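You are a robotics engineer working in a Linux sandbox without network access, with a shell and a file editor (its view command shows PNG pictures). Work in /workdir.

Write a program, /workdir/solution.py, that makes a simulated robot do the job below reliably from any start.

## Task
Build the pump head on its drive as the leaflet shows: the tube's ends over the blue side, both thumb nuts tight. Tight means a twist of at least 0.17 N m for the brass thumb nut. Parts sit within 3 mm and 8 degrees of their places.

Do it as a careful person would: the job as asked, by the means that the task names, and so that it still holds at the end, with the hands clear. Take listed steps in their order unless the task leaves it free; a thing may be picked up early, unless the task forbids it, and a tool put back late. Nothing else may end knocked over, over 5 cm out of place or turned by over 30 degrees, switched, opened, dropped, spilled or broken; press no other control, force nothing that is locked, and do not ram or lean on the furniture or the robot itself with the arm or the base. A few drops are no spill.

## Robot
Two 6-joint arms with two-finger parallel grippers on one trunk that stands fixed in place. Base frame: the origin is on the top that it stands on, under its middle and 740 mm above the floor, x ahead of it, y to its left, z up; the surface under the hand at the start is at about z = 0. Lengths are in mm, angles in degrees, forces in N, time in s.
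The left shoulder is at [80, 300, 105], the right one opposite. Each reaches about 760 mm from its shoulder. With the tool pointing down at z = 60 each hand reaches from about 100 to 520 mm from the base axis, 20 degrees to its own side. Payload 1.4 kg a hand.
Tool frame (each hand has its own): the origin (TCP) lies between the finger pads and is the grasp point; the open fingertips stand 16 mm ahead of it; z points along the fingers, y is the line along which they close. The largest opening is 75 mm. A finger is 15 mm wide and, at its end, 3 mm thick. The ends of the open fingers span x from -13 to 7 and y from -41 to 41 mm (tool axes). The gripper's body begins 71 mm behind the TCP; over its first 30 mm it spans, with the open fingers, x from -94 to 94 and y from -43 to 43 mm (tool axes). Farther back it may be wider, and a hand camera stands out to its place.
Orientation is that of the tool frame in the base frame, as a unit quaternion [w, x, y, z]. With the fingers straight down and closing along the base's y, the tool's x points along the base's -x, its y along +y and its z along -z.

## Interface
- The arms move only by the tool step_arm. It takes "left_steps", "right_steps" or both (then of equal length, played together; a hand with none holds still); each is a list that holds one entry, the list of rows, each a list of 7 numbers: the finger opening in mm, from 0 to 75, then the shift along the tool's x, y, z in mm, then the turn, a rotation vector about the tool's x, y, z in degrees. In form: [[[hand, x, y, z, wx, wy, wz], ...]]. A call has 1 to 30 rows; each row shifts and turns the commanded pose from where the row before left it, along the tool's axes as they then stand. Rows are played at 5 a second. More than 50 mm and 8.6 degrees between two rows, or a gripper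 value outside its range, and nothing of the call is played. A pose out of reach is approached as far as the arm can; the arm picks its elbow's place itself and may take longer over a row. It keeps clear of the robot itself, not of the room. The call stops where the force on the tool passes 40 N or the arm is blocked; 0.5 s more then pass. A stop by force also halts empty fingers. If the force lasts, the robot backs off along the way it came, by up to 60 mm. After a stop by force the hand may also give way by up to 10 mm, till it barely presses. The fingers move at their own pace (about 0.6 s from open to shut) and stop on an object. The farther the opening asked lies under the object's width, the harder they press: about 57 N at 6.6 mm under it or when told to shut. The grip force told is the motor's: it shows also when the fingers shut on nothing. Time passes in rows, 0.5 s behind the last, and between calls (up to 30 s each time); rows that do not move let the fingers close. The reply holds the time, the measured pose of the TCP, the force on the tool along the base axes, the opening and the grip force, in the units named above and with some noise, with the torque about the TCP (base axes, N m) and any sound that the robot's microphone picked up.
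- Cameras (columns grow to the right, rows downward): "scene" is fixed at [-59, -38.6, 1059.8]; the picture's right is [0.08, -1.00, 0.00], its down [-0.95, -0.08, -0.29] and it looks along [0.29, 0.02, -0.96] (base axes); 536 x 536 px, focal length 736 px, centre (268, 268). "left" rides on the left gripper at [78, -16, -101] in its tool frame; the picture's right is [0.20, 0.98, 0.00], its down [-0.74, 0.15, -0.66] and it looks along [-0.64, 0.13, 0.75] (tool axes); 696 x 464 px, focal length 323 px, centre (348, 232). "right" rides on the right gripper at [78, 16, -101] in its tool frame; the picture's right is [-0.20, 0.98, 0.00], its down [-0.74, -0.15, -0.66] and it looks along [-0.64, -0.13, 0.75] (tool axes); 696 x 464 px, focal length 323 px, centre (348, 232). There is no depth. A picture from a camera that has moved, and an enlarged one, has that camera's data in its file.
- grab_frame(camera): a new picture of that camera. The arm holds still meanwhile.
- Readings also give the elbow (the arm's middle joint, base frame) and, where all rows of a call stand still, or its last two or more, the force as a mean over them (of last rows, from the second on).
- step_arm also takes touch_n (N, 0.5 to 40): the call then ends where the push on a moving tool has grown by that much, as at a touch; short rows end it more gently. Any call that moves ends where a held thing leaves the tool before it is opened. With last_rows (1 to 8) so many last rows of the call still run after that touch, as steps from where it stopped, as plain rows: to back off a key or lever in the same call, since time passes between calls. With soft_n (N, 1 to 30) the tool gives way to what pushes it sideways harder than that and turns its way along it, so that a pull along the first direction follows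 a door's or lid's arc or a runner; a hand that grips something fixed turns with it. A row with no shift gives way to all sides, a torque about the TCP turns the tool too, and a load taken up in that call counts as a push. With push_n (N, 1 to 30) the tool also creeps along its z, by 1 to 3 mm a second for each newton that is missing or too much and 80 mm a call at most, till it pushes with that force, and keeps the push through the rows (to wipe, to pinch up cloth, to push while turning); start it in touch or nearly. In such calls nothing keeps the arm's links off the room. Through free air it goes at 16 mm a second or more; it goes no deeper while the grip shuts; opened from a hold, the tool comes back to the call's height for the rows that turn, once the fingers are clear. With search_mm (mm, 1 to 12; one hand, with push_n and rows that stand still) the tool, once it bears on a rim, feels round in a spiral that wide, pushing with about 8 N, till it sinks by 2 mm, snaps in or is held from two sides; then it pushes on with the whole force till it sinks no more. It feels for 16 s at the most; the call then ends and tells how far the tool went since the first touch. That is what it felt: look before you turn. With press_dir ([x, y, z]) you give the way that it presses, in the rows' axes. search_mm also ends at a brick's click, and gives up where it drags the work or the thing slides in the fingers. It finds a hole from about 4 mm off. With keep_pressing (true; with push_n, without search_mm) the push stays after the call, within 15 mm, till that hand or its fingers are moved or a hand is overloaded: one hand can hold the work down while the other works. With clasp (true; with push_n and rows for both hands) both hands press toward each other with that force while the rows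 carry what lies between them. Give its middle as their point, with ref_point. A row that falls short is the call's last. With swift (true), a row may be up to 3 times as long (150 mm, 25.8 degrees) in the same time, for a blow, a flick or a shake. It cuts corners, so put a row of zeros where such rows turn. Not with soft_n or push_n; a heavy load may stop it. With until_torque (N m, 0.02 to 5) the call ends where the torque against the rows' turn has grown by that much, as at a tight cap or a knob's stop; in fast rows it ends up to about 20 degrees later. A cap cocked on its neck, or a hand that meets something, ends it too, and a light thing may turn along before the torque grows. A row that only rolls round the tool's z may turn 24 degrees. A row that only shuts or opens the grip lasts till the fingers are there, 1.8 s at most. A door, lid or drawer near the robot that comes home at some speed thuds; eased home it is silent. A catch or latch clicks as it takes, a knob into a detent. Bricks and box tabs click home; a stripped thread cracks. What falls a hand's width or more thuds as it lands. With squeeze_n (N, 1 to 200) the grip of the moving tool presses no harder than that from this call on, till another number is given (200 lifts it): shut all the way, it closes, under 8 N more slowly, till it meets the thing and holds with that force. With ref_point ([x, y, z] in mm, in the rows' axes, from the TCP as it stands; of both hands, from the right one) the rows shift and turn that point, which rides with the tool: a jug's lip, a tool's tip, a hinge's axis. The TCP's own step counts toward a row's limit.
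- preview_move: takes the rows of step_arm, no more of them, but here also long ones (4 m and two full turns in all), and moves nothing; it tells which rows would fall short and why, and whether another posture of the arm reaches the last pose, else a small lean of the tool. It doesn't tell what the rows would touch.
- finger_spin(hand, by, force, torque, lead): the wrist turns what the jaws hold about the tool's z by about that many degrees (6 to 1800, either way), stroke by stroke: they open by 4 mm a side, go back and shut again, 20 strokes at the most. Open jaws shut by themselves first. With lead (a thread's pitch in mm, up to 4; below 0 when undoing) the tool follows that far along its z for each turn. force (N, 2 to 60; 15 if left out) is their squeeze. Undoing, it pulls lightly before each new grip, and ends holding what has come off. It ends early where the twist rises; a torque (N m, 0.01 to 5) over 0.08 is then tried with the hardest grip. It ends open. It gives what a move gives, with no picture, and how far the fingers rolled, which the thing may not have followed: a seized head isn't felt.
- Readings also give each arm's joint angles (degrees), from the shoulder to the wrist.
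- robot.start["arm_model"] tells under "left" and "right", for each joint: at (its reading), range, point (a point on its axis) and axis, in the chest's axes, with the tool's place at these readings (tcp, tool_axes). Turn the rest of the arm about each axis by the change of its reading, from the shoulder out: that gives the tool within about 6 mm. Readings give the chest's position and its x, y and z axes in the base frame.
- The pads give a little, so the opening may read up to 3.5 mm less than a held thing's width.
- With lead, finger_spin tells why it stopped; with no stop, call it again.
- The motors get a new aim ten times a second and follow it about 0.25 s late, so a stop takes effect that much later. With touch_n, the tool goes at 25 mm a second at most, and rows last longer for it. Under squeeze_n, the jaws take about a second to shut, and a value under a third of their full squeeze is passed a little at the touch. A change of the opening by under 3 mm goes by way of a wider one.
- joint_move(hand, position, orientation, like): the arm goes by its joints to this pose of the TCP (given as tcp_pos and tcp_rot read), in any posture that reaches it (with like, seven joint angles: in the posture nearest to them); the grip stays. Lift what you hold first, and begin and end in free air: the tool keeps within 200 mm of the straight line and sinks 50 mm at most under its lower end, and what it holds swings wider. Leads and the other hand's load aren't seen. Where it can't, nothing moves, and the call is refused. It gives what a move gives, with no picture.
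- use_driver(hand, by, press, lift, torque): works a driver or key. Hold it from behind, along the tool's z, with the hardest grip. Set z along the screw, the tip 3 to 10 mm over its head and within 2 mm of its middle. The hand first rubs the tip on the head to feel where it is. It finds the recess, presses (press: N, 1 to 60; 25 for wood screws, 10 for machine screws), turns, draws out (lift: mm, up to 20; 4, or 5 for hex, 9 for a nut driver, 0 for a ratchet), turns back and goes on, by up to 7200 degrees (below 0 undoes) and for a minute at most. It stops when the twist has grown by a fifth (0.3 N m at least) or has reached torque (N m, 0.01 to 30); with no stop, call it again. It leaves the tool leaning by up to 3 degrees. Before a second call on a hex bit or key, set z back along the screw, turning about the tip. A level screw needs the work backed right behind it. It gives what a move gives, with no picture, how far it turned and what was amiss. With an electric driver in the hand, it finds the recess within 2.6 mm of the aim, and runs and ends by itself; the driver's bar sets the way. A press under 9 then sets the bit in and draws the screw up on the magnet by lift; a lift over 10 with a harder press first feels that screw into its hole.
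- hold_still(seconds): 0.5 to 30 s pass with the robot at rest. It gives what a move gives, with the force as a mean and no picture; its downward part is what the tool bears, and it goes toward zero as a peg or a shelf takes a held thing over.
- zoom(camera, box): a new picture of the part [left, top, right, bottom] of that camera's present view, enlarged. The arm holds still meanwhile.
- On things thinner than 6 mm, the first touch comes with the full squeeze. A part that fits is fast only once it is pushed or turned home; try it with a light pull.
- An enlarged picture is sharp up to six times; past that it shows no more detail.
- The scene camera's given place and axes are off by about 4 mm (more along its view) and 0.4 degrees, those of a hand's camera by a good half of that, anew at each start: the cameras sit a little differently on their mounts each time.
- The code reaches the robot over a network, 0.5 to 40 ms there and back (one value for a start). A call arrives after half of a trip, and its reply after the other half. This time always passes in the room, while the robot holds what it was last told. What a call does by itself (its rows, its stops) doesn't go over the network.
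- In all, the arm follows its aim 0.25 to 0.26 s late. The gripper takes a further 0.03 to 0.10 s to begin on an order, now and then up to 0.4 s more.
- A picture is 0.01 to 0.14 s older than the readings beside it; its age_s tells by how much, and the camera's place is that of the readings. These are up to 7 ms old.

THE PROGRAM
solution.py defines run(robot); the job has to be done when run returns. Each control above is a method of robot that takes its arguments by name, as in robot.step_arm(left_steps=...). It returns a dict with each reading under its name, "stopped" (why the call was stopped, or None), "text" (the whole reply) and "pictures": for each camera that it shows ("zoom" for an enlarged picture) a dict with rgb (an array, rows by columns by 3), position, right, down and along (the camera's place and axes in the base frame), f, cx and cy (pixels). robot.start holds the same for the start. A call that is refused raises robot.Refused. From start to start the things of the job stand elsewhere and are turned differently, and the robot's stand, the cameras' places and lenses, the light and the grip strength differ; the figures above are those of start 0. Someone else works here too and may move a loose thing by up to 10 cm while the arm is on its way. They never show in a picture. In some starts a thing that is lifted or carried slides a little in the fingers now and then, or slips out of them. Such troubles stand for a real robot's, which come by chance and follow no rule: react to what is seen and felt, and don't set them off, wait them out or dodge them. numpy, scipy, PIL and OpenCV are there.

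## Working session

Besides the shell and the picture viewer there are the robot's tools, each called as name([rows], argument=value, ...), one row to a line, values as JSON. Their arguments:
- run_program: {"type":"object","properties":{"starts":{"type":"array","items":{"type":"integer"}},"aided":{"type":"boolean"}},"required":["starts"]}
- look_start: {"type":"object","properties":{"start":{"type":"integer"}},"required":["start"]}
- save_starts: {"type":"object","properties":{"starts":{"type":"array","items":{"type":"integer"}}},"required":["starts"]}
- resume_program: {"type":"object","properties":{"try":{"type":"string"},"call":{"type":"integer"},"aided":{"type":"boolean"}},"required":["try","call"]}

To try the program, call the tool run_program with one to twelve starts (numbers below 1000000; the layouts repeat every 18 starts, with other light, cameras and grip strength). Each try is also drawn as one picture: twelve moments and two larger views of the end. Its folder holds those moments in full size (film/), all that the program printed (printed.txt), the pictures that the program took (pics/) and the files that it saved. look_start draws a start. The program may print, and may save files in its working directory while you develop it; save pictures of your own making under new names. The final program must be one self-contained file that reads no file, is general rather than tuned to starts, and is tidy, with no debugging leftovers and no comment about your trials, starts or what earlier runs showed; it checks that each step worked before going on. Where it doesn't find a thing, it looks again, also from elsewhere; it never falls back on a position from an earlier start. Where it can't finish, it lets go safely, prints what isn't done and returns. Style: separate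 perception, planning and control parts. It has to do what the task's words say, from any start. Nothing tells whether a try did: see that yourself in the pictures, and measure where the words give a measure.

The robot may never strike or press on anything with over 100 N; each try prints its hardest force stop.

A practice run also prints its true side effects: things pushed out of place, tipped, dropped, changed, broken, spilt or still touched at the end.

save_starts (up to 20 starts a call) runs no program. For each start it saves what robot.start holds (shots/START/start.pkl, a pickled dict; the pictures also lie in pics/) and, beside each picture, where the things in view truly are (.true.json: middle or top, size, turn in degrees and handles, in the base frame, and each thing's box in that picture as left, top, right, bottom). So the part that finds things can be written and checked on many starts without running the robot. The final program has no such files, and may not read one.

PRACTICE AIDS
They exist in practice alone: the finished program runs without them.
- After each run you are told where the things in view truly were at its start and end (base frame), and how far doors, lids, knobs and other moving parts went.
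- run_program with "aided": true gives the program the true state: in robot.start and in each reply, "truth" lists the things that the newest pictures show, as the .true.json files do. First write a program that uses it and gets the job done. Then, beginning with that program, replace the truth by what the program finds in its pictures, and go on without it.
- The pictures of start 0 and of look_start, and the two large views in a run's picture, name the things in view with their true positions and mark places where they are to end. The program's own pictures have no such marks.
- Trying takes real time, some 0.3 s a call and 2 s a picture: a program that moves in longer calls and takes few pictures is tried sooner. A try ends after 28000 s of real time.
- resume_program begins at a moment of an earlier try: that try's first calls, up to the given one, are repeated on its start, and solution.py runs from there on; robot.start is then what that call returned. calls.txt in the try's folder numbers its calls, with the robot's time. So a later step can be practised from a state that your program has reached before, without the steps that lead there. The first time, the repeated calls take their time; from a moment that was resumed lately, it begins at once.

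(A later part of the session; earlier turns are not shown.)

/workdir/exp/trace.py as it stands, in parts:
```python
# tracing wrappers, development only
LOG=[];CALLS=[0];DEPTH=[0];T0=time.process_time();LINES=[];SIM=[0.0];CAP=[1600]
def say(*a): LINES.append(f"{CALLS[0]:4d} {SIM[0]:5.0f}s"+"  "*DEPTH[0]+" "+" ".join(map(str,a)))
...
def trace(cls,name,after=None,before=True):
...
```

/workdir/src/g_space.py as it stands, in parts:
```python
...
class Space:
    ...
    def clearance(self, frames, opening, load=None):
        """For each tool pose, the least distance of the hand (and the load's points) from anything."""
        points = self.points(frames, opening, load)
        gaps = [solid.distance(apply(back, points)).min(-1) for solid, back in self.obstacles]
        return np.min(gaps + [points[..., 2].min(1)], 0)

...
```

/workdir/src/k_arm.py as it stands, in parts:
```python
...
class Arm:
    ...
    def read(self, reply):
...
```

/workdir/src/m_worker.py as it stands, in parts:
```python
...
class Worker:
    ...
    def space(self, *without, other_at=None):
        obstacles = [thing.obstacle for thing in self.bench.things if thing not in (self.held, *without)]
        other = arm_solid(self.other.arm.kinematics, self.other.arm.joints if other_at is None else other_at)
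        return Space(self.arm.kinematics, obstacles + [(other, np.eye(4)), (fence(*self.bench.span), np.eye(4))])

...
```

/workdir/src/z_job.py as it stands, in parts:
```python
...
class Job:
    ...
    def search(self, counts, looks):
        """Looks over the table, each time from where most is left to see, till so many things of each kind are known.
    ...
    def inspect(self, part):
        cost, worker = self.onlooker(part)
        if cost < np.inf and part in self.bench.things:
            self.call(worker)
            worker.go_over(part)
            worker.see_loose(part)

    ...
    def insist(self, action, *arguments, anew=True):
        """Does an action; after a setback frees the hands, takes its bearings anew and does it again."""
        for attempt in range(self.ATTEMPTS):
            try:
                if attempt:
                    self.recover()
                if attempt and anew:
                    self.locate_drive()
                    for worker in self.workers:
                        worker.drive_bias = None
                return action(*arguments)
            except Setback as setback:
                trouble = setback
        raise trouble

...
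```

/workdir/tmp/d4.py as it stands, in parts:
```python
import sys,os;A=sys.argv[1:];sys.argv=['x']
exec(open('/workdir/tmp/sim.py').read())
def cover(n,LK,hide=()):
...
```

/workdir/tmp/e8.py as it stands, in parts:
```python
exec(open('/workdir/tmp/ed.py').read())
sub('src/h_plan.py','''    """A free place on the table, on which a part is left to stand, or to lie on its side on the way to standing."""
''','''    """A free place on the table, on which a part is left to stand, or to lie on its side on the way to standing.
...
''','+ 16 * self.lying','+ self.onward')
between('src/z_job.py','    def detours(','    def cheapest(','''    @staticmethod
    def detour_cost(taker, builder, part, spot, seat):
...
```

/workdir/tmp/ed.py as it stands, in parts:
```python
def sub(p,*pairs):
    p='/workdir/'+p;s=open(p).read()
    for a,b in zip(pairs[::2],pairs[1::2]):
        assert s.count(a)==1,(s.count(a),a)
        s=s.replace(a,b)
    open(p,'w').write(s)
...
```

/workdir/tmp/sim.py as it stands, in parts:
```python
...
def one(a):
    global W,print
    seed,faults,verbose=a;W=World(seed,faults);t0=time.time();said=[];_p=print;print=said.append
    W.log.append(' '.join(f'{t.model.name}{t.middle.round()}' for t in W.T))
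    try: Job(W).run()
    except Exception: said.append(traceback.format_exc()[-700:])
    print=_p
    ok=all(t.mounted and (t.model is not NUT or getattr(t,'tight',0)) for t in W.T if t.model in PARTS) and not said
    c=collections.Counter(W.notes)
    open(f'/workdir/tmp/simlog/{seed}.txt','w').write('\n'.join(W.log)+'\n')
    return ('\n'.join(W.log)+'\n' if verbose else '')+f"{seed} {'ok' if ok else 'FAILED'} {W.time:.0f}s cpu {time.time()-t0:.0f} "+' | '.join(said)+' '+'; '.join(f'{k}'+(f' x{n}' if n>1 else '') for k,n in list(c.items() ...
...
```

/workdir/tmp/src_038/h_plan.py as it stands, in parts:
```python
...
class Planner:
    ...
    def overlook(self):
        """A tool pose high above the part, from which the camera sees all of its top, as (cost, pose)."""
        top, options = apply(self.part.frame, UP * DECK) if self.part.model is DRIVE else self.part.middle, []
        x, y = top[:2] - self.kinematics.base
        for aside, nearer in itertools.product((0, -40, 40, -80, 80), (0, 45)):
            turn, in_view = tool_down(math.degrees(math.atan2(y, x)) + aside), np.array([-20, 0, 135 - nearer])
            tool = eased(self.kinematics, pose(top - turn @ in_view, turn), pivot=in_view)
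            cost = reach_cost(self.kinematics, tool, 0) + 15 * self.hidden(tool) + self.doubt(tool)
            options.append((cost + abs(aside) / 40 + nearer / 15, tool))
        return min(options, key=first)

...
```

```bash
cd /workdir; export OMP_NUM_THREADS=1 OPENBLAS_NUM_THREADS=1; python3 - <<'E'
exec(open('tmp/ed.py').read())
sub('src/z_job.py','''                trouble = setback
''','''                print(f"Setback: {setback}.")
                trouble = setback
''')
sub('tmp/sim.py',"print=said.append","print=lambda t:None if t.startswith('Setback') else said.append(t)")
E
./mk.sh; sleep 120; cat tmp/sim_out.txt | cut -c1-420 | tail -n +5; pgrep -f sim.py | wc -l; sed -n 70,120p exp/trace.py
```

```text
21 FAILED 726s cpu 69 Not done: track and all after it, because the track is out of reach. ! the track is not where it was @ x10; ! the track is out of reach @ x10; MOVED nut [327. -39.  14.] [hand-base travel 34] [hand-base get_clear 34] [hand-base park/travel 18]
17 ok 1499s cpu 78  FALSE roller [334. 210.   8.]; SLIP rotor [ 202. -238.   74.] tilt 0 drive gap 15; SLIP roller [ 196. -191.   66.] tilt 0 drive gap 8; ! the roller is not where it was @pick; SLIP roller [ 200. -240.   66.] tilt 0 drive gap 8; SLIP roller [ 197. -240.   66.] tilt 0 drive gap 8; SLIP cover [ 190. -336.   18.] tilt 0 drive gap 67 [cover-base pick/lift 8]
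22 ok 780s cpu 58  SLIP roller [ 300. -118.   68.] tilt 90 drive gap 9; SLIP roller [ 268. -137.   66.] tilt 0 drive gap 8; SLIP track [ 331. -393.   23.] tilt 0 drive gap 99 
3
        if before: say(who,name,show(a));DEPTH[0]+=1
        try: r=f(s,*a,**k)
        except Setback as e:
            if not getattr(e,'told',0): shout('SETBACK in',name,e);e.told=1
            raise
        finally: DEPTH[0]-=before
        if after: say(who,name,'->',after(s,r,*a))
        return r
    setattr(cls,name,g)
def _f(s): return f"F {s.reply[s.hand+'_wrist_force']} T {s.reply[s.hand+'_ft_torque']}"
for n in ('pick','release','meet_drive','put_down','tighten','start_nut','get_clear','sink','enter','insert'): trace(Worker,n)
for n in ('search','recover','mount','fasten','survey','withdraw','locate_drive'): trace(Job,n)
trace(Job,'plan',lambda s,r,*a:show(r)+f' cpu {time.process_time()-T0:.0f}')
trace(Worker,'see_work',lambda s,r,*a:show(r)+f" lag {s.arm.aim-s.arm.joints} {_f(s.arm)}",False)
trace(Worker,'see_held',lambda s,r,*a:f"hold {s.hold[:3,3]} axis {s.hold[:3,2]*57.3} width {s.arm.width}",False)
trace(Worker,'see_placed',lambda s,r,*a:a[0].model.name+desc(inv(s.bench.drive.frame)@a[0].frame),False)
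trace(Worker,'see_loose',lambda s,r,*a:show(a[0]),False)
trace(Worker,'see_drive',lambda s,r,*a:f"bias {s.arm.kinematics.bias}",False)
trace(Worker,'travel',lambda s,r,*a:f"q {s.arm.joints.round()} at {s.arm.tool[:3,3].round()}",False)
trace(Worker,'twist',lambda s,r,*a:f"{len(a[1])} rows {a[2:]} -> {r}",False)
trace(Arm,'settle',lambda s,r,*a:f"miss {s.tool[:3,3]-a[0][:3,3]} rot {rotvec(s.tool@inv(a[0]))}",False)
trace(Arm,'lower',lambda s,r,*a:f"{r:.1f}",False)
trace(Arm,'slide',lambda s,r,*a:f"miss {s.tool[:3,3]-a[0][:3,3]} {_f(s)}",False)
trace(Arm,'jump',lambda s,r,*a:f"{s.joints-a[0]}",False)
_play=Arm.play
def _playing(s,rows,*a,**k):
    q=s.joints;r=_play(s,rows,*a,**k)
    if 'until_torque' in k: say(f"  turned {rotvec(s.tool@inv(s.kinematics.forward(q)))} width {s.width} {_f(s)}")
    return r
Arm.play=_playing
trace(Planner,'choose',lambda s,r,*a:f"{s.kinematics.side} {r[0]:.1f} "+('' if r[1] is None else f"lean {np.degrees(np.arcsin(r[1][2,0]))*-1:.0f}"),False)
def dump():
    pickle.dump(LOG,open('fits.pkl','wb'));shout('cpu',round(time.process_time()-T0),'sim',SIM[0]);open('trace.txt','w').write('\n'.join(LINES)+'\n')
STATES=[]
_insist=Job.insist
def _insisting(s,action,*a,**k):
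    if a:
        STATES.append(dict(call=CALLS[0],things=[(t.model.name,t.frame,t.mounted) for t in s.bench.things],span=s.bench.span,
            workers=[dict(drive_bias=w.drive_bias,bias=w.arm.kinematics.bias,mount=w.camera.mount,score=w.camera.mount_score,aim=w.arm.aim,opening=w.arm.opening) for w in s.workers]))
        pickle.dump(dict(start=s.scene.robot.start,states=STATES),open('states.pkl','wb'))
    return _insist(s,action,*a,**k)
Job.insist=_insisting
```

```bash
cd /workdir; head -1 tmp/simlog/21.txt; grep -n "track\|base" tmp/simlog/21.txt | head -30 | cut -c1-200; grep -n "hit hand-base" -B6 tmp/simlog/21.txt | head -30 | cut -c1-200
```

```text
leaflet[599. 117. 132.] rotor board[291. 354.   7.] housing board[ 303. -126.    8.] disc[327. 309.  18.] drive[223. 133.  52.] track[ 158. -353.   17.] cover[ 256. -232.   18.] rotor[211. 364.  22.] nut[ 305. -121.   14.] nut[160.   8.   8.] roller[51. 76.  8.] roller[333.   2.   8.] roller[367.  29.   8.]
1:leaflet[599. 117. 132.] rotor board[291. 354.   7.] housing board[ 303. -126.    8.] disc[327. 309.  18.] drive[223. 133.  52.] track[ 158. -353.   17.] cover[ 256. -232.   18.] rotor[211. 364.  22.
2:5  search ['leaflet', 'drive', 'rotor', 'roller', 'disc', 'track', 'cover', 'nut']
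80:271 ## hit hand-base 9
83:273 ## ! the track is not where it was @
84:273 ## ! the track is out of reach @
86:273 ## hit hand-base 9
89:282  search ['track']
97:315 ## ! the track is not where it was @
98:315 ## ! the track is out of reach @
102:327  search ['track']
108:364 ## hit hand-base 12
109:364 ## hit hand-base 21
110:364 ## hit hand-base 34
113:365 ## ! the track is not where it was @
114:365 ## ! the track is out of reach @
116:366 ## hit hand-base 34
119:369 ## hit hand-base 18
120:375  search ['track']
125:410 r pick track [ 159.94 -354.57    0.39] yaw 93.7 tilt 0.00 -> Spot False [380.  60.   0.]
131:421 ## ! the track is not where it was @
132:421 ## ! the track is out of reach @
136:431  search ['track']
141:465 r pick track [ 165.06 -351.44    0.41] yaw 93.7 tilt 0.00 -> Spot False [  80. -105.    0.]
150:481 ## ! the track is not where it was @
151:481 ## ! the track is out of reach @
155:490  search ['track']
162:527 ## ! the track is not where it was @
163:527 ## ! the track is out of reach @
167:538  search ['track']
175:578 ## ! the track is not where it was @
74-240 l travel [ 60.  -6. 115.  76.  92. -78.] -> [ -0.  10. 109.  63.  92. -16.] [326. 306.  64.]
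75-253 l enter 
76-253 l travel [ -0.  12. 112.  61.  92. -16.] -> [ 40.  -0. 102.  80.  92.  27.] [221. 131. 141.]
77-   rotor off 0 reach 4.5 share 0.27
78-   rotor off 0 reach 4.5 share 0.22
79-268 l travel [ 40.   3. 102.  80.  92.  27.] -> [ 83.  54.  33.  61.  93. -40.] [ 151. -273.  120.]
80:271 ## hit hand-base 9
81-   housing board off 2 reach 20 share 0.00
82-   cover off 6 reach 20 share 0.01
83-273 ## ! the track is not where it was @
84-273 ## ! the track is out of reach @
85-273 l get_clear 
86:273 ## hit hand-base 9
--
102-327  search ['track']
103-327 r travel [ -8. -27.  99.  82.  90.   0.] -> [-57. -25. 110.  85.  90. 113.] [ 206. -450.  192.]
104-352 r travel [-57. -26. 109.  85.  90. 113.] -> [ -8. -28. 100.  82.  90.   0.] [ 235. -324.  236.]
105-357 l meet_drive 
106-357 l travel [ -8. -27.  99.  82.  90.  -0.] -> [ 46. -12. 100.  84.  90.   0.] [196. 161. 189.]
107-360 l travel [ 45. -13.  99.  84.  90.  -0.] -> [ 83.  59.  32.  55.  93. -40.] [ 152. -295.   83.]
108:364 ## hit hand-base 12
109:364 ## hit hand-base 21
110:364 ## hit hand-base 34
111-   housing board off 6 reach 20 share 0.00
112-   cover off 7 reach 20 share 0.01
113-365 ## ! the track is not where it was @
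114-365 ## ! the track is out of reach @
115-365 l get_clear 
116:366 ## hit hand-base 34
117-367 r get_clear 
```

```bash
cd /workdir; export OMP_NUM_THREADS=1 OPENBLAS_NUM_THREADS=1; python3 - <<'E'
exec(open('tmp/ed.py').read())
sub('src/h_plan.py','''            options.append((cost + abs(aside) / 40 + nearer / 15, tool))
''','''            cost += 3 * max(10 - self.space.clearance(tool, 75)[0], 0)
            options.append((cost + abs(aside) / 40 + nearer / 15, tool))
''')
sub('src/z_job.py','''        if cost < np.inf and part in self.bench.things:''','''        if cost < 40 and part in self.bench.things:''')
sub('exp/trace.py','CAP=[1600]','CAP=[2000]')
E
./mk.sh; cat tmp/sim_out.txt | cut -c1-300 | tail -n +8; pkill -f sim.py; timeout 400 python3 tmp/sim.py 21 10 13 0 | cut -c1-300
```

```text
10 ok 677s cpu 32   
13 ok 600s cpu 45   
0 ok 612s cpu 26   
21 FAILED 3504s cpu 133 Not done: track and all after it, because no track can be found. ! the track is not where it was @ x3; ! the track is out of reach @ x3; ! no track can be found @ x7 [hand-base travel 3] [hand-base get_clear 3]
```

```bash
cd /workdir; sed -i 's/if cost < 40 and part in self.bench.things/if cost < 25 and part in self.bench.things/' src/z_job.py; cp -r src tmp/src_040; ./mk.sh exp/trace.py exp/full.py
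```

```text
(no output)
```

run_program(starts=[126,129,114,119,120,123,146,148,133,136,143,140])

```text
start 126: the program ran to its end; ended at 1085 s after 615 calls; force stops 0; side effects: none; picture: runs/040_start126/film.png
truly, at the start (base frame, mm): spare pump drive middle [244.0, 62.0, 53.0], turned -18.0 degrees; pump rotor middle [189.0, 279.0, 19.0], turned -38.0 degrees; pump roller middle [102.0, 37.0, 8.0], turned -170.0 degrees; pump roller middle [416.0, 263.0, 8.0], turned 169.0 degrees; pump roller middle [413.0, 85.0, 8.0], turned -126.0 degrees; roller keeper disc middle [322.0, 226.0, 18.0], turned -109.0 degrees; tube track middle [201.0, -152.0, 23.0], turned -135.0 degrees; pump head cover middle [341.0, -248.0, 28.0], turned -99.0 degrees; brass thumb nut middle [402.0, -63.0, 8.0], turned 148.0 degrees; brass thumb nut middle [464.0, -249.0, 8.0], turned -98.0 degrees; rotor parts board middle [290.0, 274.0, 8.0], turned -89.0 degrees; pump housing board middle [269.0, -237.0, 8.0], turned -99.0 degrees; yellow spill cloth middle [476.0, 484.0, 21.0], its own corners [[498.0, 519.0, 3.0], [463.0, 588.0, 14.0], [392.0, 454.0, 3.0], [527.0, 362.0, 3.0]], 36% lying open; white spill cloth middle [289.0, 508.0, 18.0], its own corners [[362.0, 527.0, 3.0], [244.0, 467.0, 3.0], [165.0, 573.0, 3.0], [405.0, 571.0, 3.0]], 45% lying open; pump leaflet middle [558.0, 44.0, 133.0], turned -95.0 degrees
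truly, at the end (base frame, mm): spare pump drive middle [245.0, 64.0, 53.0], turned -17.0 degrees; pump rotor middle [246.0, 64.0, 74.0], turned -138.0 degrees; pump roller middle [228.0, 61.0, 74.0], turned -121.0 degrees; pump roller middle [251.0, 82.0, 74.0], turned 23.0 degrees; roller keeper disc middle [246.0, 64.0, 86.0], turned 103.0 degrees; tube track middle [243.0, 58.0, 75.0], turned -17.0 degrees; pump head cover middle [246.0, 64.0, 103.0], turned 163.0 degrees; brass thumb nut middle [194.0, 80.0, 104.0], turned -113.0 degrees; brass thumb nut middle [297.0, 48.0, 104.0], turned 1.0 degrees; rotor parts board middle [290.0, 274.0, 8.0], turned -89.0 degrees; pump housing board middle [269.0, -237.0, 8.0], turned -99.0 degrees; white spill cloth middle [289.0, 508.0, 18.0], its own corners [[362.0, 527.0, 3.0], [244.0, 467.0, 3.0], [165.0, 573.0, 3.0], [405.0, 571.0, 3.0]], 45% lying open; yellow spill cloth middle [476.0, 484.0, 21.0], its own corners [[498.0, 519.0, 3.0], [463.0, 588.0, 14.0], [392.0, 454.0, 3.0], [527.0, 362.0, 3.0]], 36% lying open; pump leaflet middle [558.0, 44.0, 133.0], turned -95.0 degrees
615 cpu 103 sim 1085.0

start 129: the program ran to its end; ended at 1190 s after 703 calls; force stops 0; side effects: none; picture: runs/040_start129/film.png
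truly, at the start (base frame, mm): spare pump drive middle [310.0, 82.0, 53.0], turned -86.0 degrees; pump rotor middle [238.0, 332.0, 20.0], turned 0.0 degrees; pump roller middle [193.0, 141.0, 8.0], turned -20.0 degrees; pump roller middle [469.0, 138.0, 8.0], turned -70.0 degrees; pump roller middle [142.0, 210.0, 8.0], turned -1.0 degrees; roller keeper disc middle [360.0, 253.0, 18.0], turned -108.0 degrees; tube track middle [140.0, 30.0, 17.0], turned 51.0 degrees; pump head cover middle [437.0, 16.0, 12.0], turned -96.0 degrees; brass thumb nut middle [429.0, -296.0, 14.0], turned -108.0 degrees; brass thumb nut middle [312.0, -261.0, 14.0], turned -132.0 degrees; rotor parts board middle [327.0, 300.0, 8.0], turned -88.0 degrees; pump housing board middle [343.0, -204.0, 8.0], turned -86.0 degrees; white spill cloth middle [339.0, 558.0, 18.0], its own corners [[412.0, 577.0, 3.0], [294.0, 517.0, 3.0], [215.0, 623.0, 3.0], [455.0, 621.0, 3.0]], 45% lying open; yellow spill cloth middle [526.0, 534.0, 21.0], its own corners [[548.0, 569.0, 3.0], [513.0, 638.0, 14.0], [442.0, 504.0, 3.0], [577.0, 412.0, 3.0]], 36% lying open; pump leaflet middle [616.0, 97.0, 133.0], turned -94.0 degrees
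truly, at the end (base frame, mm): spare pump drive middle [310.0, 82.0, 53.0], turned -86.0 degrees; pump rotor middle [310.0, 82.0, 74.0], turned 33.0 degrees; pump roller middle [300.0, 97.0, 74.0], turned 71.0 degrees; pump roller middle [302.0, 66.0, 74.0], turned -110.0 degrees; pump roller middle [328.0, 83.0, 74.0], turned 13.0 degrees; roller keeper disc middle [310.0, 82.0, 86.0], turned 153.0 degrees; tube track middle [304.0, 82.0, 75.0], turned -87.0 degrees; pump head cover middle [311.0, 83.0, 103.0], turned -86.0 degrees; brass thumb nut middle [307.0, 136.0, 104.0], turned 47.0 degrees; brass thumb nut middle [314.0, 28.0, 104.0], turned -81.0 degrees; rotor parts board middle [327.0, 300.0, 8.0], turned -88.0 degrees; pump housing board middle [343.0, -204.0, 8.0], turned -86.0 degrees; yellow spill cloth middle [526.0, 534.0, 21.0], its own corners [[548.0, 569.0, 3.0], [513.0, 638.0, 14.0], [442.0, 504.0, 3.0], [577.0, 412.0, 3.0]], 36% lying open
243 SETBACK in insert the track does not sit right
Setback: the track does not sit right.
703 cpu 113 sim 1189.7

start 114: the program ran to its end; ended at 1006 s after 594 calls; force stops 0; side effects: none; picture: runs/040_start114/film.png
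truly, at the start (base frame, mm): spare pump drive middle [169.0, 106.0, 53.0], turned -172.0 degrees; pump rotor middle [474.0, 327.0, 16.0], turned -71.0 degrees; pump roller middle [205.0, 213.0, 8.0], turned 141.0 degrees; pump roller middle [450.0, 250.0, 8.0], turned -178.0 degrees; pump roller middle [443.0, 99.0, 8.0], turned 34.0 degrees; roller keeper disc middle [351.0, 281.0, 18.0], turned -117.0 degrees; tube track middle [299.0, -230.0, 23.0], turned 175.0 degrees; pump head cover middle [211.0, -355.0, 12.0], turned -159.0 degrees; brass thumb nut middle [333.0, 172.0, 8.0], turned 130.0 degrees; brass thumb nut middle [364.0, 70.0, 8.0], turned -145.0 degrees; rotor parts board middle [325.0, 332.0, 8.0], turned -97.0 degrees; pump housing board middle [323.0, -196.0, 8.0], turned -93.0 degrees; white spill cloth middle [339.0, 558.0, 18.0], its own corners [[412.0, 577.0, 3.0], [294.0, 517.0, 3.0], [215.0, 623.0, 3.0], [455.0, 621.0, 3.0]], 45% lying open; yellow spill cloth middle [526.0, 534.0, 21.0], its own corners [[548.0, 569.0, 3.0], [513.0, 638.0, 14.0], [442.0, 504.0, 3.0], [577.0, 412.0, 3.0]], 36% lying open; pump leaflet middle [619.0, 97.0, 133.0], turned -89.0 degrees
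truly, at the end (base frame, mm): spare pump drive middle [169.0, 106.0, 53.0], turned -172.0 degrees; pump rotor middle [169.0, 106.0, 74.0], turned 68.0 degrees; roller keeper disc middle [169.0, 106.0, 86.0], turned -172.0 degrees; tube track middle [168.0, 112.0, 75.0], turned -172.0 degrees; pump head cover middle [170.0, 106.0, 103.0], turned 8.0 degrees; brass thumb nut middle [223.0, 113.0, 104.0], turned 110.0 degrees; brass thumb nut middle [116.0, 98.0, 104.0], turned -149.0 degrees; rotor parts board middle [325.0, 332.0, 8.0], turned -97.0 degrees; pump housing board middle [323.0, -196.0, 8.0], turned -93.0 degrees; white spill cloth middle [339.0, 558.0, 18.0], its own corners [[412.0, 577.0, 3.0], [294.0, 517.0, 3.0], [215.0, 623.0, 3.0], [455.0, 621.0, 3.0]], 45% lying open; yellow spill cloth middle [526.0, 534.0, 21.0], its own corners [[548.0, 569.0, 3.0], [513.0, 638.0, 14.0], [442.0, 504.0, 3.0], [577.0, 412.0, 3.0]], 36% lying open
594 cpu 98 sim 1006.3

start 119: the program ran to its end; ended at 1127 s after 675 calls; force stops 0; side effects: none; picture: runs/040_start119/film.png
truly, at the start (base frame, mm): spare pump drive middle [217.0, -3.0, 53.0], turned 174.0 degrees; pump rotor middle [414.0, 304.0, 20.0], turned -95.0 degrees; pump roller middle [457.0, 73.0, 8.0], turned -7.0 degrees; pump roller middle [353.0, 66.0, 8.0], turned -173.0 degrees; pump roller middle [282.0, 278.0, 14.0], turned 69.0 degrees; roller keeper disc middle [380.0, 157.0, 18.0], turned -116.0 degrees; tube track middle [258.0, -199.0, 21.0], turned -45.0 degrees; pump head cover middle [208.0, -413.0, 17.0], turned 147.0 degrees; brass thumb nut middle [429.0, -117.0, 8.0], turned 72.0 degrees; brass thumb nut middle [335.0, -397.0, 14.0],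 turned -11.0 degrees; pump housing board middle [332.0, -302.0, 8.0], turned -87.0 degrees; rotor parts board middle [353.0, 208.0, 8.0], turned -96.0 degrees; white spill cloth middle [339.0, 458.0, 18.0], its own corners [[412.0, 477.0, 3.0], [294.0, 417.0, 3.0], [215.0, 523.0, 3.0], [455.0, 521.0, 3.0]], 45% lying open; yellow spill cloth middle [526.0, 434.0, 21.0], its own corners [[548.0, 469.0, 3.0], [513.0, 538.0, 14.0], [442.0, 404.0, 3.0], [577.0, 312.0, 3.0]], 36% lying open; pump leaflet middle [619.0, -15.0, 133.0], turned -92.0 degrees
truly, at the end (base frame, mm): spare pump drive middle [217.0, -4.0, 53.0], turned 174.0 degrees; pump rotor middle [217.0, -4.0, 74.0], turned 174.0 degrees; pump roller middle [234.0, 3.0, 74.0], turned 92.0 degrees; roller keeper disc middle [218.0, -4.0, 86.0], turned 174.0 degrees; tube track middle [217.0, 2.0, 75.0], turned 174.0 degrees; pump head cover middle [217.0, -5.0, 103.0], turned -6.0 degrees; brass thumb nut middle [271.0, -10.0, 104.0], turned 153.0 degrees; brass thumb nut middle [163.0, 2.0, 104.0], turned 91.0 degrees; pump housing board middle [332.0, -302.0, 8.0], turned -87.0 degrees; white spill cloth middle [339.0, 458.0, 18.0], its own corners [[412.0, 477.0, 3.0], [294.0, 417.0, 3.0], [215.0, 523.0, 3.0], [455.0, 521.0, 3.0]], 45% lying open; rotor parts board middle [353.0, 208.0, 8.0], turned -96.0 degrees; yellow spill cloth middle [526.0, 434.0, 21.0], its own corners [[548.0, 469.0, 3.0], [513.0, 538.0, 14.0], [442.0, 404.0, 3.0], [577.0, 312.0, 3.0]], 36% lying open
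223 SETBACK in travel the right arm was stopped on its way: stopped in row 1 (right hand): the held thing left the tool; the commanded pose is now the measured one
Setback: the right arm was stopped on its way: stopped in row 1 (right hand): the held thing left the tool; the commanded pose is now the measured one.
254 SETBACK in see_held the track is not in the hand as it should be
Setback: the track is not in the hand as it should be.
675 cpu 133 sim 1127.2

start 120: the program ran to its end; ended at 1304 s after 780 calls; force stops 0; side effects: none; picture: runs/040_start120/film.png
truly, at the start (base frame, mm): spare pump drive middle [391.0, 39.0, 53.0], turned 23.0 degrees; pump rotor middle [314.0, 424.0, 20.0], turned 96.0 degrees; pump roller middle [406.0, 184.0, 8.0], turned 101.0 degrees; pump roller middle [135.0, 207.0, 8.0], turned -8.0 degrees; pump roller middle [180.0, 147.0, 8.0], turned -111.0 degrees; roller keeper disc middle [367.0, 269.0, 18.0], turned -110.0 degrees; tube track middle [194.0, -212.0, 22.0], turned 177.0 degrees; pump head cover middle [182.0, 45.0, 12.0], turned 104.0 degrees; brass thumb nut middle [264.0, 158.0, 8.0], turned -67.0 degrees; brass thumb nut middle [204.0, -352.0, 8.0], turned 54.0 degrees; rotor parts board middle [335.0, 317.0, 8.0], turned -90.0 degrees; pump housing board middle [319.0, -191.0, 8.0], turned -94.0 degrees; white spill cloth middle [339.0, 558.0, 18.0], its own corners [[412.0, 577.0, 3.0], [294.0, 517.0, 3.0], [215.0, 623.0, 3.0], [455.0, 621.0, 3.0]], 45% lying open; yellow spill cloth middle [526.0, 534.0, 21.0], its own corners [[548.0, 569.0, 3.0], [513.0, 638.0, 14.0], [442.0, 504.0, 3.0], [577.0, 412.0, 3.0]], 36% lying open; pump leaflet middle [624.0, 97.0, 133.0],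 turned -91.0 degrees
truly, at the end (base frame, mm): spare pump drive middle [389.0, 41.0, 53.0], turned 22.0 degrees; pump rotor middle [390.0, 41.0, 74.0], turned 22.0 degrees; roller keeper disc middle [390.0, 41.0, 86.0], turned 142.0 degrees; tube track middle [392.0, 36.0, 75.0], turned 22.0 degrees; pump head cover middle [389.0, 42.0, 103.0], turned 22.0 degrees; brass thumb nut middle [339.0, 21.0, 104.0], turned -69.0 degrees; brass thumb nut middle [439.0, 62.0, 104.0], turned -158.0 degrees; rotor parts board middle [335.0, 317.0, 8.0], turned -90.0 degrees; pump housing board middle [319.0, -191.0, 8.0], turned -94.0 degrees; white spill cloth middle [338.0, 558.0, 17.0], its own corners [[418.0, 575.0, 3.0], [294.0, 517.0, 3.0], [214.0, 625.0, 3.0], [456.0, 622.0, 3.0]], 46% lying open; yellow spill cloth middle [526.0, 534.0, 21.0], its own corners [[548.0, 569.0, 3.0], [513.0, 638.0, 14.0], [442.0, 504.0, 3.0], [577.0, 412.0, 3.0]], 36% lying open
497 SETBACK in pick the nut is not where it was
Setback: the nut is not where it was.
780 cpu 162 sim 1303.9

start 123: the program ran to its end; ended at 1020 s after 632 calls; force stops 0; side effects: none; picture: runs/040_start123/film.png
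truly, at the start (base frame, mm): spare pump drive middle [202.0, -26.0, 53.0], turned 149.0 degrees; pump rotor middle [442.0, 77.0, 16.0], turned 171.0 degrees; pump roller middle [373.0, 303.0, 14.0], turned -121.0 degrees; pump roller middle [209.0, 111.0, 8.0], turned 108.0 degrees; pump roller middle [376.0, 359.0, 8.0], turned 101.0 degrees; roller keeper disc middle [367.0, 169.0, 18.0], turned -110.0 degrees; tube track middle [267.0, -294.0, 23.0], turned -88.0 degrees; pump head cover middle [390.0, -381.0, 20.0], turned -95.0 degrees; brass thumb nut middle [367.0, 21.0, 8.0], turned -155.0 degrees; brass thumb nut middle [394.0, -62.0, 8.0], turned 8.0 degrees; pump housing board middle [328.0, -291.0, 8.0], turned -88.0 degrees; rotor parts board middle [335.0, 217.0, 8.0], turned -90.0 degrees; white spill cloth middle [339.0, 458.0, 18.0], its own corners [[412.0, 477.0, 3.0], [294.0, 417.0, 3.0], [215.0, 523.0, 3.0], [455.0, 521.0, 3.0]], 45% lying open; yellow spill cloth middle [526.0, 434.0, 21.0], its own corners [[548.0, 469.0, 3.0], [513.0, 538.0, 14.0], [442.0, 404.0, 3.0], [577.0, 312.0, 3.0]], 36% lying open; pump leaflet middle [609.0, -19.0, 133.0], turned -86.0 degrees
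truly, at the end (base frame, mm): spare pump drive middle [202.0, -26.0, 53.0], turned 149.0 degrees; pump rotor middle [202.0, -27.0, 74.0], turned 150.0 degrees; pump roller middle [220.0, -27.0, 74.0], turned -146.0 degrees; roller keeper disc middle [202.0, -26.0, 86.0], turned -90.0 degrees; tube track middle [205.0, -21.0, 75.0], turned 149.0 degrees; pump head cover middle [202.0, -26.0, 103.0], turned -31.0 degrees; brass thumb nut middle [156.0, 2.0, 104.0], turned -124.0 degrees; brass thumb nut middle [248.0, -54.0, 104.0], turned 93.0 degrees; pump housing board middle [328.0, -291.0, 8.0], turned -88.0 degrees; white spill cloth middle [339.0, 458.0, 18.0], its own corners [[412.0, 477.0, 3.0], [294.0, 417.0, 3.0], [215.0, 523.0, 3.0], [455.0, 521.0, 3.0]], 45% lying open; rotor parts board middle [335.0, 217.0, 8.0], turned -90.0 degrees; yellow spill cloth middle [526.0, 434.0, 21.0], its own corners [[548.0, 469.0, 3.0], [513.0, 538.0, 14.0], [442.0, 404.0, 3.0], [577.0, 312.0, 3.0]], 36% lying open
632 cpu 111 sim 1020.1

start 146: the program ran to its end; ended at 1169 s after 682 calls; force stops 0; side effects: none; picture: runs/040_start146/film.png
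truly, at the start (base frame, mm): spare pump drive middle [343.0, 147.0, 53.0], turned 155.0 degrees; pump roller middle [414.0, 316.0, 8.0], turned 89.0 degrees; pump roller middle [396.0, 269.0, 8.0], turned 172.0 degrees; pump roller middle [173.0, 191.0, 8.0], turned 171.0 degrees; roller keeper disc middle [317.0, 319.0, 18.0], turned -110.0 degrees; tube track middle [-11.0, -119.0, 17.0], turned -71.0 degrees; pump head cover middle [282.0, -1.0, 15.0], turned 2.0 degrees; brass thumb nut middle [325.0, -282.0, 8.0], turned -90.0 degrees; brass thumb nut middle [339.0, -223.0, 14.0], turned 31.0 degrees; rotor parts board middle [285.0, 367.0, 8.0], turned -90.0 degrees; pump housing board middle [290.0, -129.0, 8.0], turned -83.0 degrees; pump leaflet middle [574.0, 135.0, 133.0], turned -87.0 degrees; yellow spill cloth middle [476.0, 584.0, 21.0], its own corners [[498.0, 619.0, 3.0], [463.0, 688.0, 14.0], [392.0, 554.0, 3.0], [527.0, 462.0, 3.0]], 36% lying open; white spill cloth middle [289.0, 608.0, 18.0], its own corners [[362.0, 627.0, 3.0], [244.0, 567.0, 3.0], [165.0, 673.0, 3.0], [405.0, 671.0, 3.0]], 45% lying open
truly, at the end (base frame, mm): spare pump drive middle [343.0, 148.0, 53.0], turned 155.0 degrees; pump rotor middle [344.0, 147.0, 74.0], turned 35.0 degrees; roller keeper disc middle [344.0, 147.0, 86.0], turned -85.0 degrees; tube track middle [346.0, 153.0, 75.0], turned 155.0 degrees; pump head cover middle [344.0, 147.0, 103.0], turned -25.0 degrees; brass thumb nut middle [392.0, 125.0, 104.0], turned 19.0 degrees; brass thumb nut middle [294.0, 170.0, 104.0], turned 94.0 degrees; rotor parts board middle [285.0, 367.0, 8.0], turned -90.0 degrees; pump housing board middle [290.0, -129.0, 8.0], turned -84.0 degrees; white spill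 cloth middle [289.0, 608.0, 18.0], its own corners [[362.0, 627.0, 3.0], [244.0, 567.0, 3.0], [165.0, 673.0, 3.0], [405.0, 671.0, 3.0]], 45% lying open; pump leaflet middle [574.0, 135.0, 133.0], turned -87.0 degrees; yellow spill cloth middle [476.0, 584.0, 21.0], its own corners [[498.0, 619.0, 3.0], [463.0, 688.0, 14.0], [392.0, 554.0, 3.0], [527.0, 462.0, 3.0]], 36% lying open
226 SETBACK in settle a pose is out of reach
Setback: a pose is out of reach.
682 cpu 167 sim 1168.8

start 148: the program ran to its end; ended at 1078 s after 656 calls; force stops 0; side effects: none; picture: runs/040_start148/film.png
truly, at the start (base frame, mm): spare pump drive middle [183.0, -136.0, 53.0], turned -155.0 degrees; pump rotor middle [202.0, 65.0, 16.0], turned 100.0 degrees; pump roller middle [470.0, 181.0, 8.0], turned -59.0 degrees; pump roller middle [336.0, -172.0, 8.0], turned 120.0 degrees; pump roller middle [64.0, 50.0, 8.0], turned -20.0 degrees; roller keeper disc middle [342.0, 58.0, 18.0], turned -112.0 degrees; tube track middle [84.0, -534.0, 17.0], turned 17.0 degrees; pump head cover middle [394.0, -472.0, 18.0], turned -8.0 degrees; brass thumb nut middle [347.0, -93.0, 8.0], turned 137.0 degrees; white spill cloth middle [339.0, 358.0, 18.0], its own corners [[412.0, 377.0, 3.0], [294.0, 317.0, 3.0], [215.0, 423.0, 3.0], [455.0, 421.0, 3.0]], 45% lying open; pump housing board middle [349.0, -394.0, 8.0], turned -81.0 degrees; yellow spill cloth middle [526.0, 334.0, 21.0], its own corners [[548.0, 369.0, 3.0], [513.0, 438.0, 14.0], [442.0, 304.0, 3.0], [577.0, 212.0, 3.0]], 36% lying open; rotor parts board middle [312.0, 107.0, 8.0], turned -92.0 degrees; pump leaflet middle [627.0, -115.0, 133.0], turned -88.0 degrees; folded teal scrub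 top middle [169.0, 636.0, 29.0], turned -89.0 degrees; folded teal scrub top middle [186.0, 641.0, 9.0], turned -91.0 degrees
truly, at the end (base frame, mm): spare pump drive middle [183.0, -137.0, 53.0], turned -154.0 degrees; pump rotor middle [183.0, -137.0, 74.0], turned 89.0 degrees; pump roller middle [192.0, -122.0, 74.0], turned -173.0 degrees; roller keeper disc middle [182.0, -138.0, 86.0], turned -31.0 degrees; tube track middle [180.0, -132.0, 75.0], turned -154.0 degrees; pump head cover middle [183.0, -137.0, 103.0], turned 26.0 degrees; brass thumb nut middle [231.0, -114.0, 104.0], turned -151.0 degrees; brass thumb nut middle [134.0, -161.0, 104.0], turned -77.0 degrees; white spill cloth middle [339.0, 358.0, 18.0], its own corners [[412.0, 377.0, 3.0], [294.0, 317.0, 3.0], [215.0, 423.0, 3.0], [455.0, 421.0, 3.0]], 45% lying open; pump housing board middle [349.0, -394.0, 8.0], turned -81.0 degrees; rotor parts board middle [312.0, 107.0, 8.0], turned -92.0 degrees; yellow spill cloth middle [526.0, 334.0, 21.0], its own corners [[548.0, 369.0, 3.0], [513.0, 438.0, 14.0], [442.0, 304.0, 3.0], [577.0, 212.0, 3.0]], 36% lying open; folded teal scrub top middle [169.0, 636.0, 29.0], turned -89.0 degrees
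38 SETBACK in travel the right arm was stopped on its way: stopped in row 9 (right hand): the held thing left the tool; the commanded pose is now the measured one
Setback: the right arm was stopped on its way: stopped in row 9 (right hand): the held thing left the tool; the commanded pose is now the measured one.
656 cpu 116 sim 1078.5

start 133: the program ran to its end; ended at 1107 s after 651 calls; force stops 0; side effects: none; picture: runs/040_start133/film.png
truly, at the start (base frame, mm): spare pump drive middle [333.0, 182.0, 53.0], turned -123.0 degrees; pump rotor middle [180.0, 198.0, 16.0], turned -174.0 degrees; pump roller middle [460.0, 205.0, 8.0], turned 6.0 degrees; pump roller middle [154.0, 374.0, 8.0], turned -63.0 degrees; pump roller middle [174.0, 451.0, 8.0], turned 144.0 degrees; roller keeper disc middle [367.0, 369.0, 18.0], turned -110.0 degrees; tube track middle [285.0, -217.0, 17.0], turned -125.0 degrees; pump head cover middle [476.0, -129.0, 21.0], turned -14.0 degrees; brass thumb nut middle [442.0, 1.0, 14.0], turned 86.0 degrees; brass thumb nut middle [138.0, -109.0, 8.0], turned -19.0 degrees; rotor parts board middle [335.0, 417.0, 8.0], turned -90.0 degrees; pump leaflet middle [624.0, 166.0, 133.0], turned -92.0 degrees; pump housing board middle [336.0, -65.0, 8.0], turned -104.0 degrees; yellow spill cloth middle [526.0, 634.0, 21.0], its own corners [[548.0, 669.0, 3.0], [513.0, 738.0, 14.0], [442.0, 604.0, 3.0], [577.0, 512.0, 3.0]], 36% lying open; white spill cloth middle [339.0, 658.0, 18.0], its own corners [[412.0, 677.0, 3.0], [294.0, 617.0, 3.0], [215.0, 723.0, 3.0], [455.0, 721.0, 3.0]], 45% lying open
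truly, at the end (base frame, mm): spare pump drive middle [333.0, 183.0, 53.0], turned -122.0 degrees; pump rotor middle [333.0, 183.0, 74.0], turned -3.0 degrees; pump roller middle [334.0, 201.0, 74.0], turned 4.0 degrees; pump roller middle [317.0, 175.0, 74.0], turned 120.0 degrees; roller keeper disc middle [332.0, 183.0, 86.0], turned -122.0 degrees; tube track middle [327.0, 187.0, 75.0], turned -122.0 degrees; pump head cover middle [334.0, 183.0, 103.0], turned 57.0 degrees; brass thumb nut middle [304.0, 138.0, 104.0], turned -122.0 degrees; brass thumb nut middle [362.0, 229.0, 104.0], turned 11.0 degrees; rotor parts board middle [335.0, 417.0, 8.0], turned -90.0 degrees; pump housing board middle [336.0, -64.0, 8.0], turned -104.0 degrees; white spill cloth middle [339.0, 658.0, 18.0], its own corners [[412.0, 677.0, 3.0], [294.0, 617.0, 3.0], [215.0, 723.0, 3.0], [455.0, 721.0, 3.0]], 45% lying open; pump leaflet middle [624.0, 166.0, 133.0], turned -92.0 degrees
651 cpu 136 sim 1106.6

start 136: the program ran to its end; ended at 1275 s after 754 calls; force stops 0; side effects: none; picture: runs/040_start136/film.png
truly, at the start (base frame, mm): spare pump drive middle [439.0, 74.0, 53.0], turned -91.0 degrees; pump rotor middle [325.0, 339.0, 27.0], turned -143.0 degrees; pump roller middle [262.0, 98.0, 8.0], turned -161.0 degrees; pump roller middle [73.0, 85.0, 8.0], turned -42.0 degrees; pump roller middle [362.0, -69.0, 8.0], turned -8.0 degrees; roller keeper disc middle [352.0, 226.0, 18.0], turned -109.0 degrees; tube track middle [120.0, -87.0, 17.0], turned 83.0 degrees; pump head cover middle [190.0, -395.0, 12.0], turned 178.0 degrees; brass thumb nut middle [308.0, -141.0, 14.0], turned 167.0 degrees; brass thumb nut middle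 [233.0, 2.0, 8.0], turned 0.0 degrees; rotor parts board middle [319.0, 273.0, 8.0], turned -89.0 degrees; pump housing board middle [335.0, -233.0, 8.0], turned -90.0 degrees; white spill cloth middle [339.0, 508.0, 18.0], its own corners [[412.0, 527.0, 3.0], [294.0, 467.0, 3.0], [215.0, 573.0, 3.0], [455.0, 571.0, 3.0]], 45% lying open; yellow spill cloth middle [526.0, 484.0, 21.0], its own corners [[548.0, 519.0, 3.0], [513.0, 588.0, 14.0], [442.0, 454.0, 3.0], [577.0, 362.0, 3.0]], 36% lying open; pump leaflet middle [622.0, 26.0, 133.0], turned -91.0 degrees
truly, at the end (base frame, mm): spare pump drive middle [441.0, 71.0, 53.0], turned -88.0 degrees; pump rotor middle [441.0, 71.0, 74.0], turned -88.0 degrees; roller keeper disc middle [441.0, 72.0, 86.0], turned -88.0 degrees; tube track middle [435.0, 70.0, 75.0], turned -88.0 degrees; pump head cover middle [442.0, 71.0, 103.0], turned -89.0 degrees; brass thumb nut middle [443.0, 17.0, 104.0], turned -86.0 degrees; brass thumb nut middle [440.0, 125.0, 104.0], turned 40.0 degrees; rotor parts board middle [318.0, 267.0, 8.0], turned -89.0 degrees; pump housing board middle [335.0, -233.0, 8.0], turned -90.0 degrees; white spill cloth middle [339.0, 508.0, 18.0], its own corners [[412.0, 527.0, 3.0], [294.0, 467.0, 3.0], [215.0, 573.0, 3.0], [455.0, 571.0, 3.0]], 45% lying open; yellow spill cloth middle [526.0, 484.0, 21.0], its own corners [[548.0, 519.0, 3.0], [513.0, 588.0, 14.0], [442.0, 454.0, 3.0], [577.0, 362.0, 3.0]], 36% lying open
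754 cpu 166 sim 1274.7

start 143: the program ran to its end; ended at 1166 s after 716 calls; force stops 0; side effects: none; picture: runs/040_start143/film.png
truly, at the start (base frame, mm): spare pump drive middle [233.0, -216.0, 53.0], turned 166.0 degrees; pump rotor middle [289.0, 154.0, 22.0], turned -19.0 degrees; pump roller middle [148.0, -110.0, 8.0], turned -133.0 degrees; pump roller middle [80.0, -139.0, 8.0], turned -37.0 degrees; pump roller middle [47.0, -83.0, 8.0], turned -137.0 degrees; roller keeper disc middle [317.0, 19.0, 18.0], turned -110.0 degrees; tube track middle [369.0, -451.0, 23.0], turned 136.0 degrees; pump head cover middle [91.0, -460.0, 12.0], turned -111.0 degrees; brass thumb nut middle [368.0, -193.0, 8.0], turned 122.0 degrees; brass thumb nut middle [352.0, -336.0, 14.0], turned -172.0 degrees; yellow spill cloth middle [476.0, 284.0, 21.0], its own corners [[498.0, 319.0, 3.0], [463.0, 388.0, 14.0], [392.0, 254.0, 3.0], [527.0, 162.0, 3.0]], 36% lying open; white spill cloth middle [289.0, 308.0, 18.0], its own corners [[362.0, 327.0, 3.0], [244.0, 267.0, 3.0], [165.0, 373.0, 3.0], [405.0, 371.0, 3.0]], 45% lying open; pump housing board middle [291.0, -429.0, 8.0], turned -87.0 degrees; pump leaflet middle [582.0, -160.0, 133.0], turned -91.0 degrees; rotor parts board middle [285.0, 67.0, 8.0], turned -90.0 degrees
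truly, at the end (base frame, mm): spare pump drive middle [233.0, -215.0, 53.0], turned 167.0 degrees; pump rotor middle [233.0, -215.0, 74.0], turned 165.0 degrees; roller keeper disc middle [232.0, -215.0, 86.0], turned -76.0 degrees; tube track middle [234.0, -209.0, 75.0], turned 167.0 degrees; pump head cover middle [232.0, -215.0, 103.0], turned 167.0 degrees; brass thumb nut middle [285.0, -228.0, 104.0], turned 154.0 degrees; brass thumb nut middle [180.0, -202.0, 104.0], turned -78.0 degrees; white spill cloth middle [289.0, 308.0, 18.0], its own corners [[362.0, 327.0, 3.0], [244.0, 267.0, 3.0], [165.0, 373.0, 3.0], [405.0, 371.0, 3.0]], 45% lying open; pump housing board middle [291.0, -429.0, 8.0], turned -87.0 degrees; yellow spill cloth middle [476.0, 284.0, 21.0], its own corners [[498.0, 319.0, 3.0], [463.0, 388.0, 14.0], [392.0, 254.0, 3.0], [527.0, 162.0, 3.0]], 36% lying open; rotor parts board middle [285.0, 67.0, 8.0], turned -90.0 degrees; folded teal scrub top middle [119.0, 586.0, 29.0], turned -89.0 degrees; folded teal scrub top middle [136.0, 591.0, 9.0], turned -91.0 degrees; pump leaflet middle [582.0, -160.0, 133.0], turned -91.0 degrees
295 SETBACK in see_held the cover is not in the hand as it should be
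Setback: the cover is not in the hand as it should be.
327 SETBACK in travel the right arm was stopped on its way: stopped in row 8 (right hand): the held thing left the tool; the commanded pose is now the measured one
Setback: the right arm was stopped on its way: stopped in row 8 (right hand): the held thing left the tool; the commanded pose is now the measured one.
716 cpu 178 sim 1166.0

start 140: the program ran to its end; ended at 1079 s after 649 calls; force stops 0; side effects: none; picture: runs/040_start140/film.png
truly, at the start (base frame, mm): spare pump drive middle [318.0, -134.0, 53.0], turned -154.0 degrees; pump rotor middle [459.0, 5.0, 16.0], turned -54.0 degrees; pump roller middle [86.0, 164.0, 8.0], turned -68.0 degrees; pump roller middle [164.0, -148.0, 8.0], turned -13.0 degrees; pump roller middle [414.0, 145.0, 9.0], turned -91.0 degrees; roller keeper disc middle [348.0, 62.0, 18.0], turned -110.0 degrees; tube track middle [276.0, -404.0, 23.0], turned -90.0 degrees; pump head cover middle [443.0, -429.0, 28.0], turned -36.0 degrees; brass thumb nut middle [97.0, -519.0, 8.0], turned 28.0 degrees; brass thumb nut middle [475.0, -198.0, 8.0], turned -46.0 degrees; white spill cloth middle [339.0, 358.0, 18.0], its own corners [[412.0, 377.0, 3.0], [294.0, 317.0, 3.0], [215.0, 423.0, 3.0], [455.0, 421.0, 3.0]], 45% lying open; yellow spill cloth middle [526.0, 334.0, 21.0], its own corners [[548.0, 369.0, 3.0], [513.0, 438.0, 14.0], [442.0, 304.0, 3.0], [577.0, 212.0, 3.0]], 36% lying open; pump housing board middle [337.0, -404.0, 8.0], turned -90.0 degrees; rotor parts board middle [317.0, 110.0, 8.0], turned -90.0 degrees; pump leaflet middle [613.0, -93.0, 133.0], turned -89.0 degrees
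truly, at the end (base frame, mm): spare pump drive middle [318.0, -134.0, 53.0], turned -154.0 degrees; pump rotor middle [318.0, -133.0, 74.0], turned 86.0 degrees; pump roller middle [326.0, -149.0, 74.0], turned -153.0 degrees; pump roller middle [301.0, -132.0, 74.0], turned -64.0 degrees; roller keeper disc middle [318.0, -133.0, 86.0], turned -154.0 degrees; tube track middle [315.0, -128.0, 75.0], turned -153.0 degrees; pump head cover middle [319.0, -133.0, 103.0], turned 26.0 degrees; brass thumb nut middle [367.0, -110.0, 104.0], turned 158.0 degrees; brass thumb nut middle [270.0, -157.0, 104.0], turned -101.0 degrees; white spill cloth middle [339.0, 358.0, 18.0], its own corners [[412.0, 377.0, 3.0], [294.0, 317.0, 3.0], [215.0, 423.0, 3.0], [455.0, 421.0, 3.0]], 45% lying open; pump housing board middle [337.0, -404.0, 8.0], turned -90.0 degrees; rotor parts board middle [317.0, 110.0, 8.0], turned -90.0 degrees; yellow spill cloth middle [526.0, 334.0, 21.0], its own corners [[548.0, 369.0, 3.0], [513.0, 438.0, 14.0], [442.0, 304.0, 3.0], [577.0, 212.0, 3.0]], 36% lying open
649 cpu 133 sim 1078.6
```

```bash
cd /workdir; python3 - <<'E'
import re,glob
for f in sorted(glob.glob('runs/0[34][09]_start*/trace.txt')):
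    if '030_' in f: continue
    L=open(f).read().split('\n');out=[]
    for i,l in enumerate(L):
        if 'twist' in l and '(200' in l:
            t=[x for x in L[i-4:i] if 'turned' in x][-1]
            m=re.search(r'turned \[\s*\S+\s+\S+\s+(\S+?)\s*\].*T \[.*, (\S+)\]',t)
            out.append(f"{float(m[1]):.0f}°/{m[2]}{'' if 'True' in l else '!'}")
    print(f[5:-10],' '.join(out))
E
```

```text
039_start115 -7°/-0.06 -3°/0.0 -18°/-0.09 -2°/0.02 -2°/-0.08 -1°/-0.06
039_start116 -7°/-0.01 -5°/-0.06 -17°/-0.05 -1°/0.01 -2°/-0.05 -1°/-0.03
039_start117 -4°/-0.02 -7°/0.02 -3°/-0.03 -2°/0.0 -8°/-0.08 -1°/-0.07
039_start118 -49°/0.09! -8°/-0.06 -3°/-0.03 -49°/0.08! -26°/-0.02 -5°/-0.02 -1°/-0.11 -1°/-0.03
039_start121 -48°/0.14! -3°/-0.02 -2°/-0.03 -14°/0.01 -1°/-0.01 -2°/-0.02 -3°/-0.03
039_start122 -11°/-0.07 -2°/-0.05 -17°/-0.01 -2°/-0.04 -2°/0.0 -1°/-0.02
039_start124 -6°/0.0 -4°/0.06 -15°/0.03 -1°/-0.07 -1°/-0.05 -2°/0.02
039_start125 -10°/-0.06 -10°/0.02 -16°/-0.04 -1°/-0.01 -4°/0.0 -1°/-0.03
039_start127 -14°/-0.03 -2°/0.01 -17°/-0.05 -2°/-0.02 -1°/-0.07 -1°/-0.05
039_start128 
039_start130 -10°/-0.06 -1°/-0.05 -23°/-0.02 -1°/0.02 -8°/-0.05 -9°/-0.05
039_start131 -7°/-0.11 -4°/-0.03 -12°/-0.07 -1°/-0.01 -2°/-0.07 -1°/-0.06
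040_start114 -5°/-0.06 -1°/-0.02 -15°/-0.04 -1°/-0.06 -2°/-0.04 -1°/-0.04
040_start119 -10°/-0.05 -7°/-0.01 -9°/0.01 -3°/-0.04 -1°/-0.03 -3°/-0.05
040_start120 -7°/-0.03 -3°/-0.04 -50°/0.09! -49°/0.06! -20°/-0.05 -2°/-0.05 -3°/-0.03 -2°/-0.02
040_start123 -9°/-0.01 -1°/-0.07 -7°/-0.01 -3°/-0.02 -1°/-0.04 -1°/-0.05
040_start126 -7°/0.02 -4°/-0.04 -4°/-0.07 -6°/-0.03 -3°/-0.03 -2°/-0.05
040_start129 -49°/0.12! -4°/0.04 -1°/-0.06 -3°/-0.06 -20°/-0.06 -1°/-0.05 -1°/-0.06
040_start133 -10°/-0.03 -1°/-0.08 -13°/-0.06 -3°/-0.06 -1°/0.0 -1°/-0.06
040_start136 -9°/-0.01 -1°/-0.07 -48°/0.03! -22°/-0.03 -3°/-0.11 -1°/-0.08 -1°/-0.08
040_start140 -13°/0.01 -2°/0.0 -17°/-0.04 -2°/-0.09 -2°/0.01 -1°/-0.02
040_start143 -3°/-0.05 -5°/-0.03 -2°/-0.03 -2°/0.0 -3°/-0.04 -5°/-0.02
040_start146 -10°/-0.06 -2°/-0.1 -16°/-0.04 -1°/-0.05 -2°/-0.06 -8°/-0.04
040_start148 -11°/-0.03 -1°/-0.02 -15°/-0.05 -1°/-0.02 -1°/-0.07 -1°/-0.05
```

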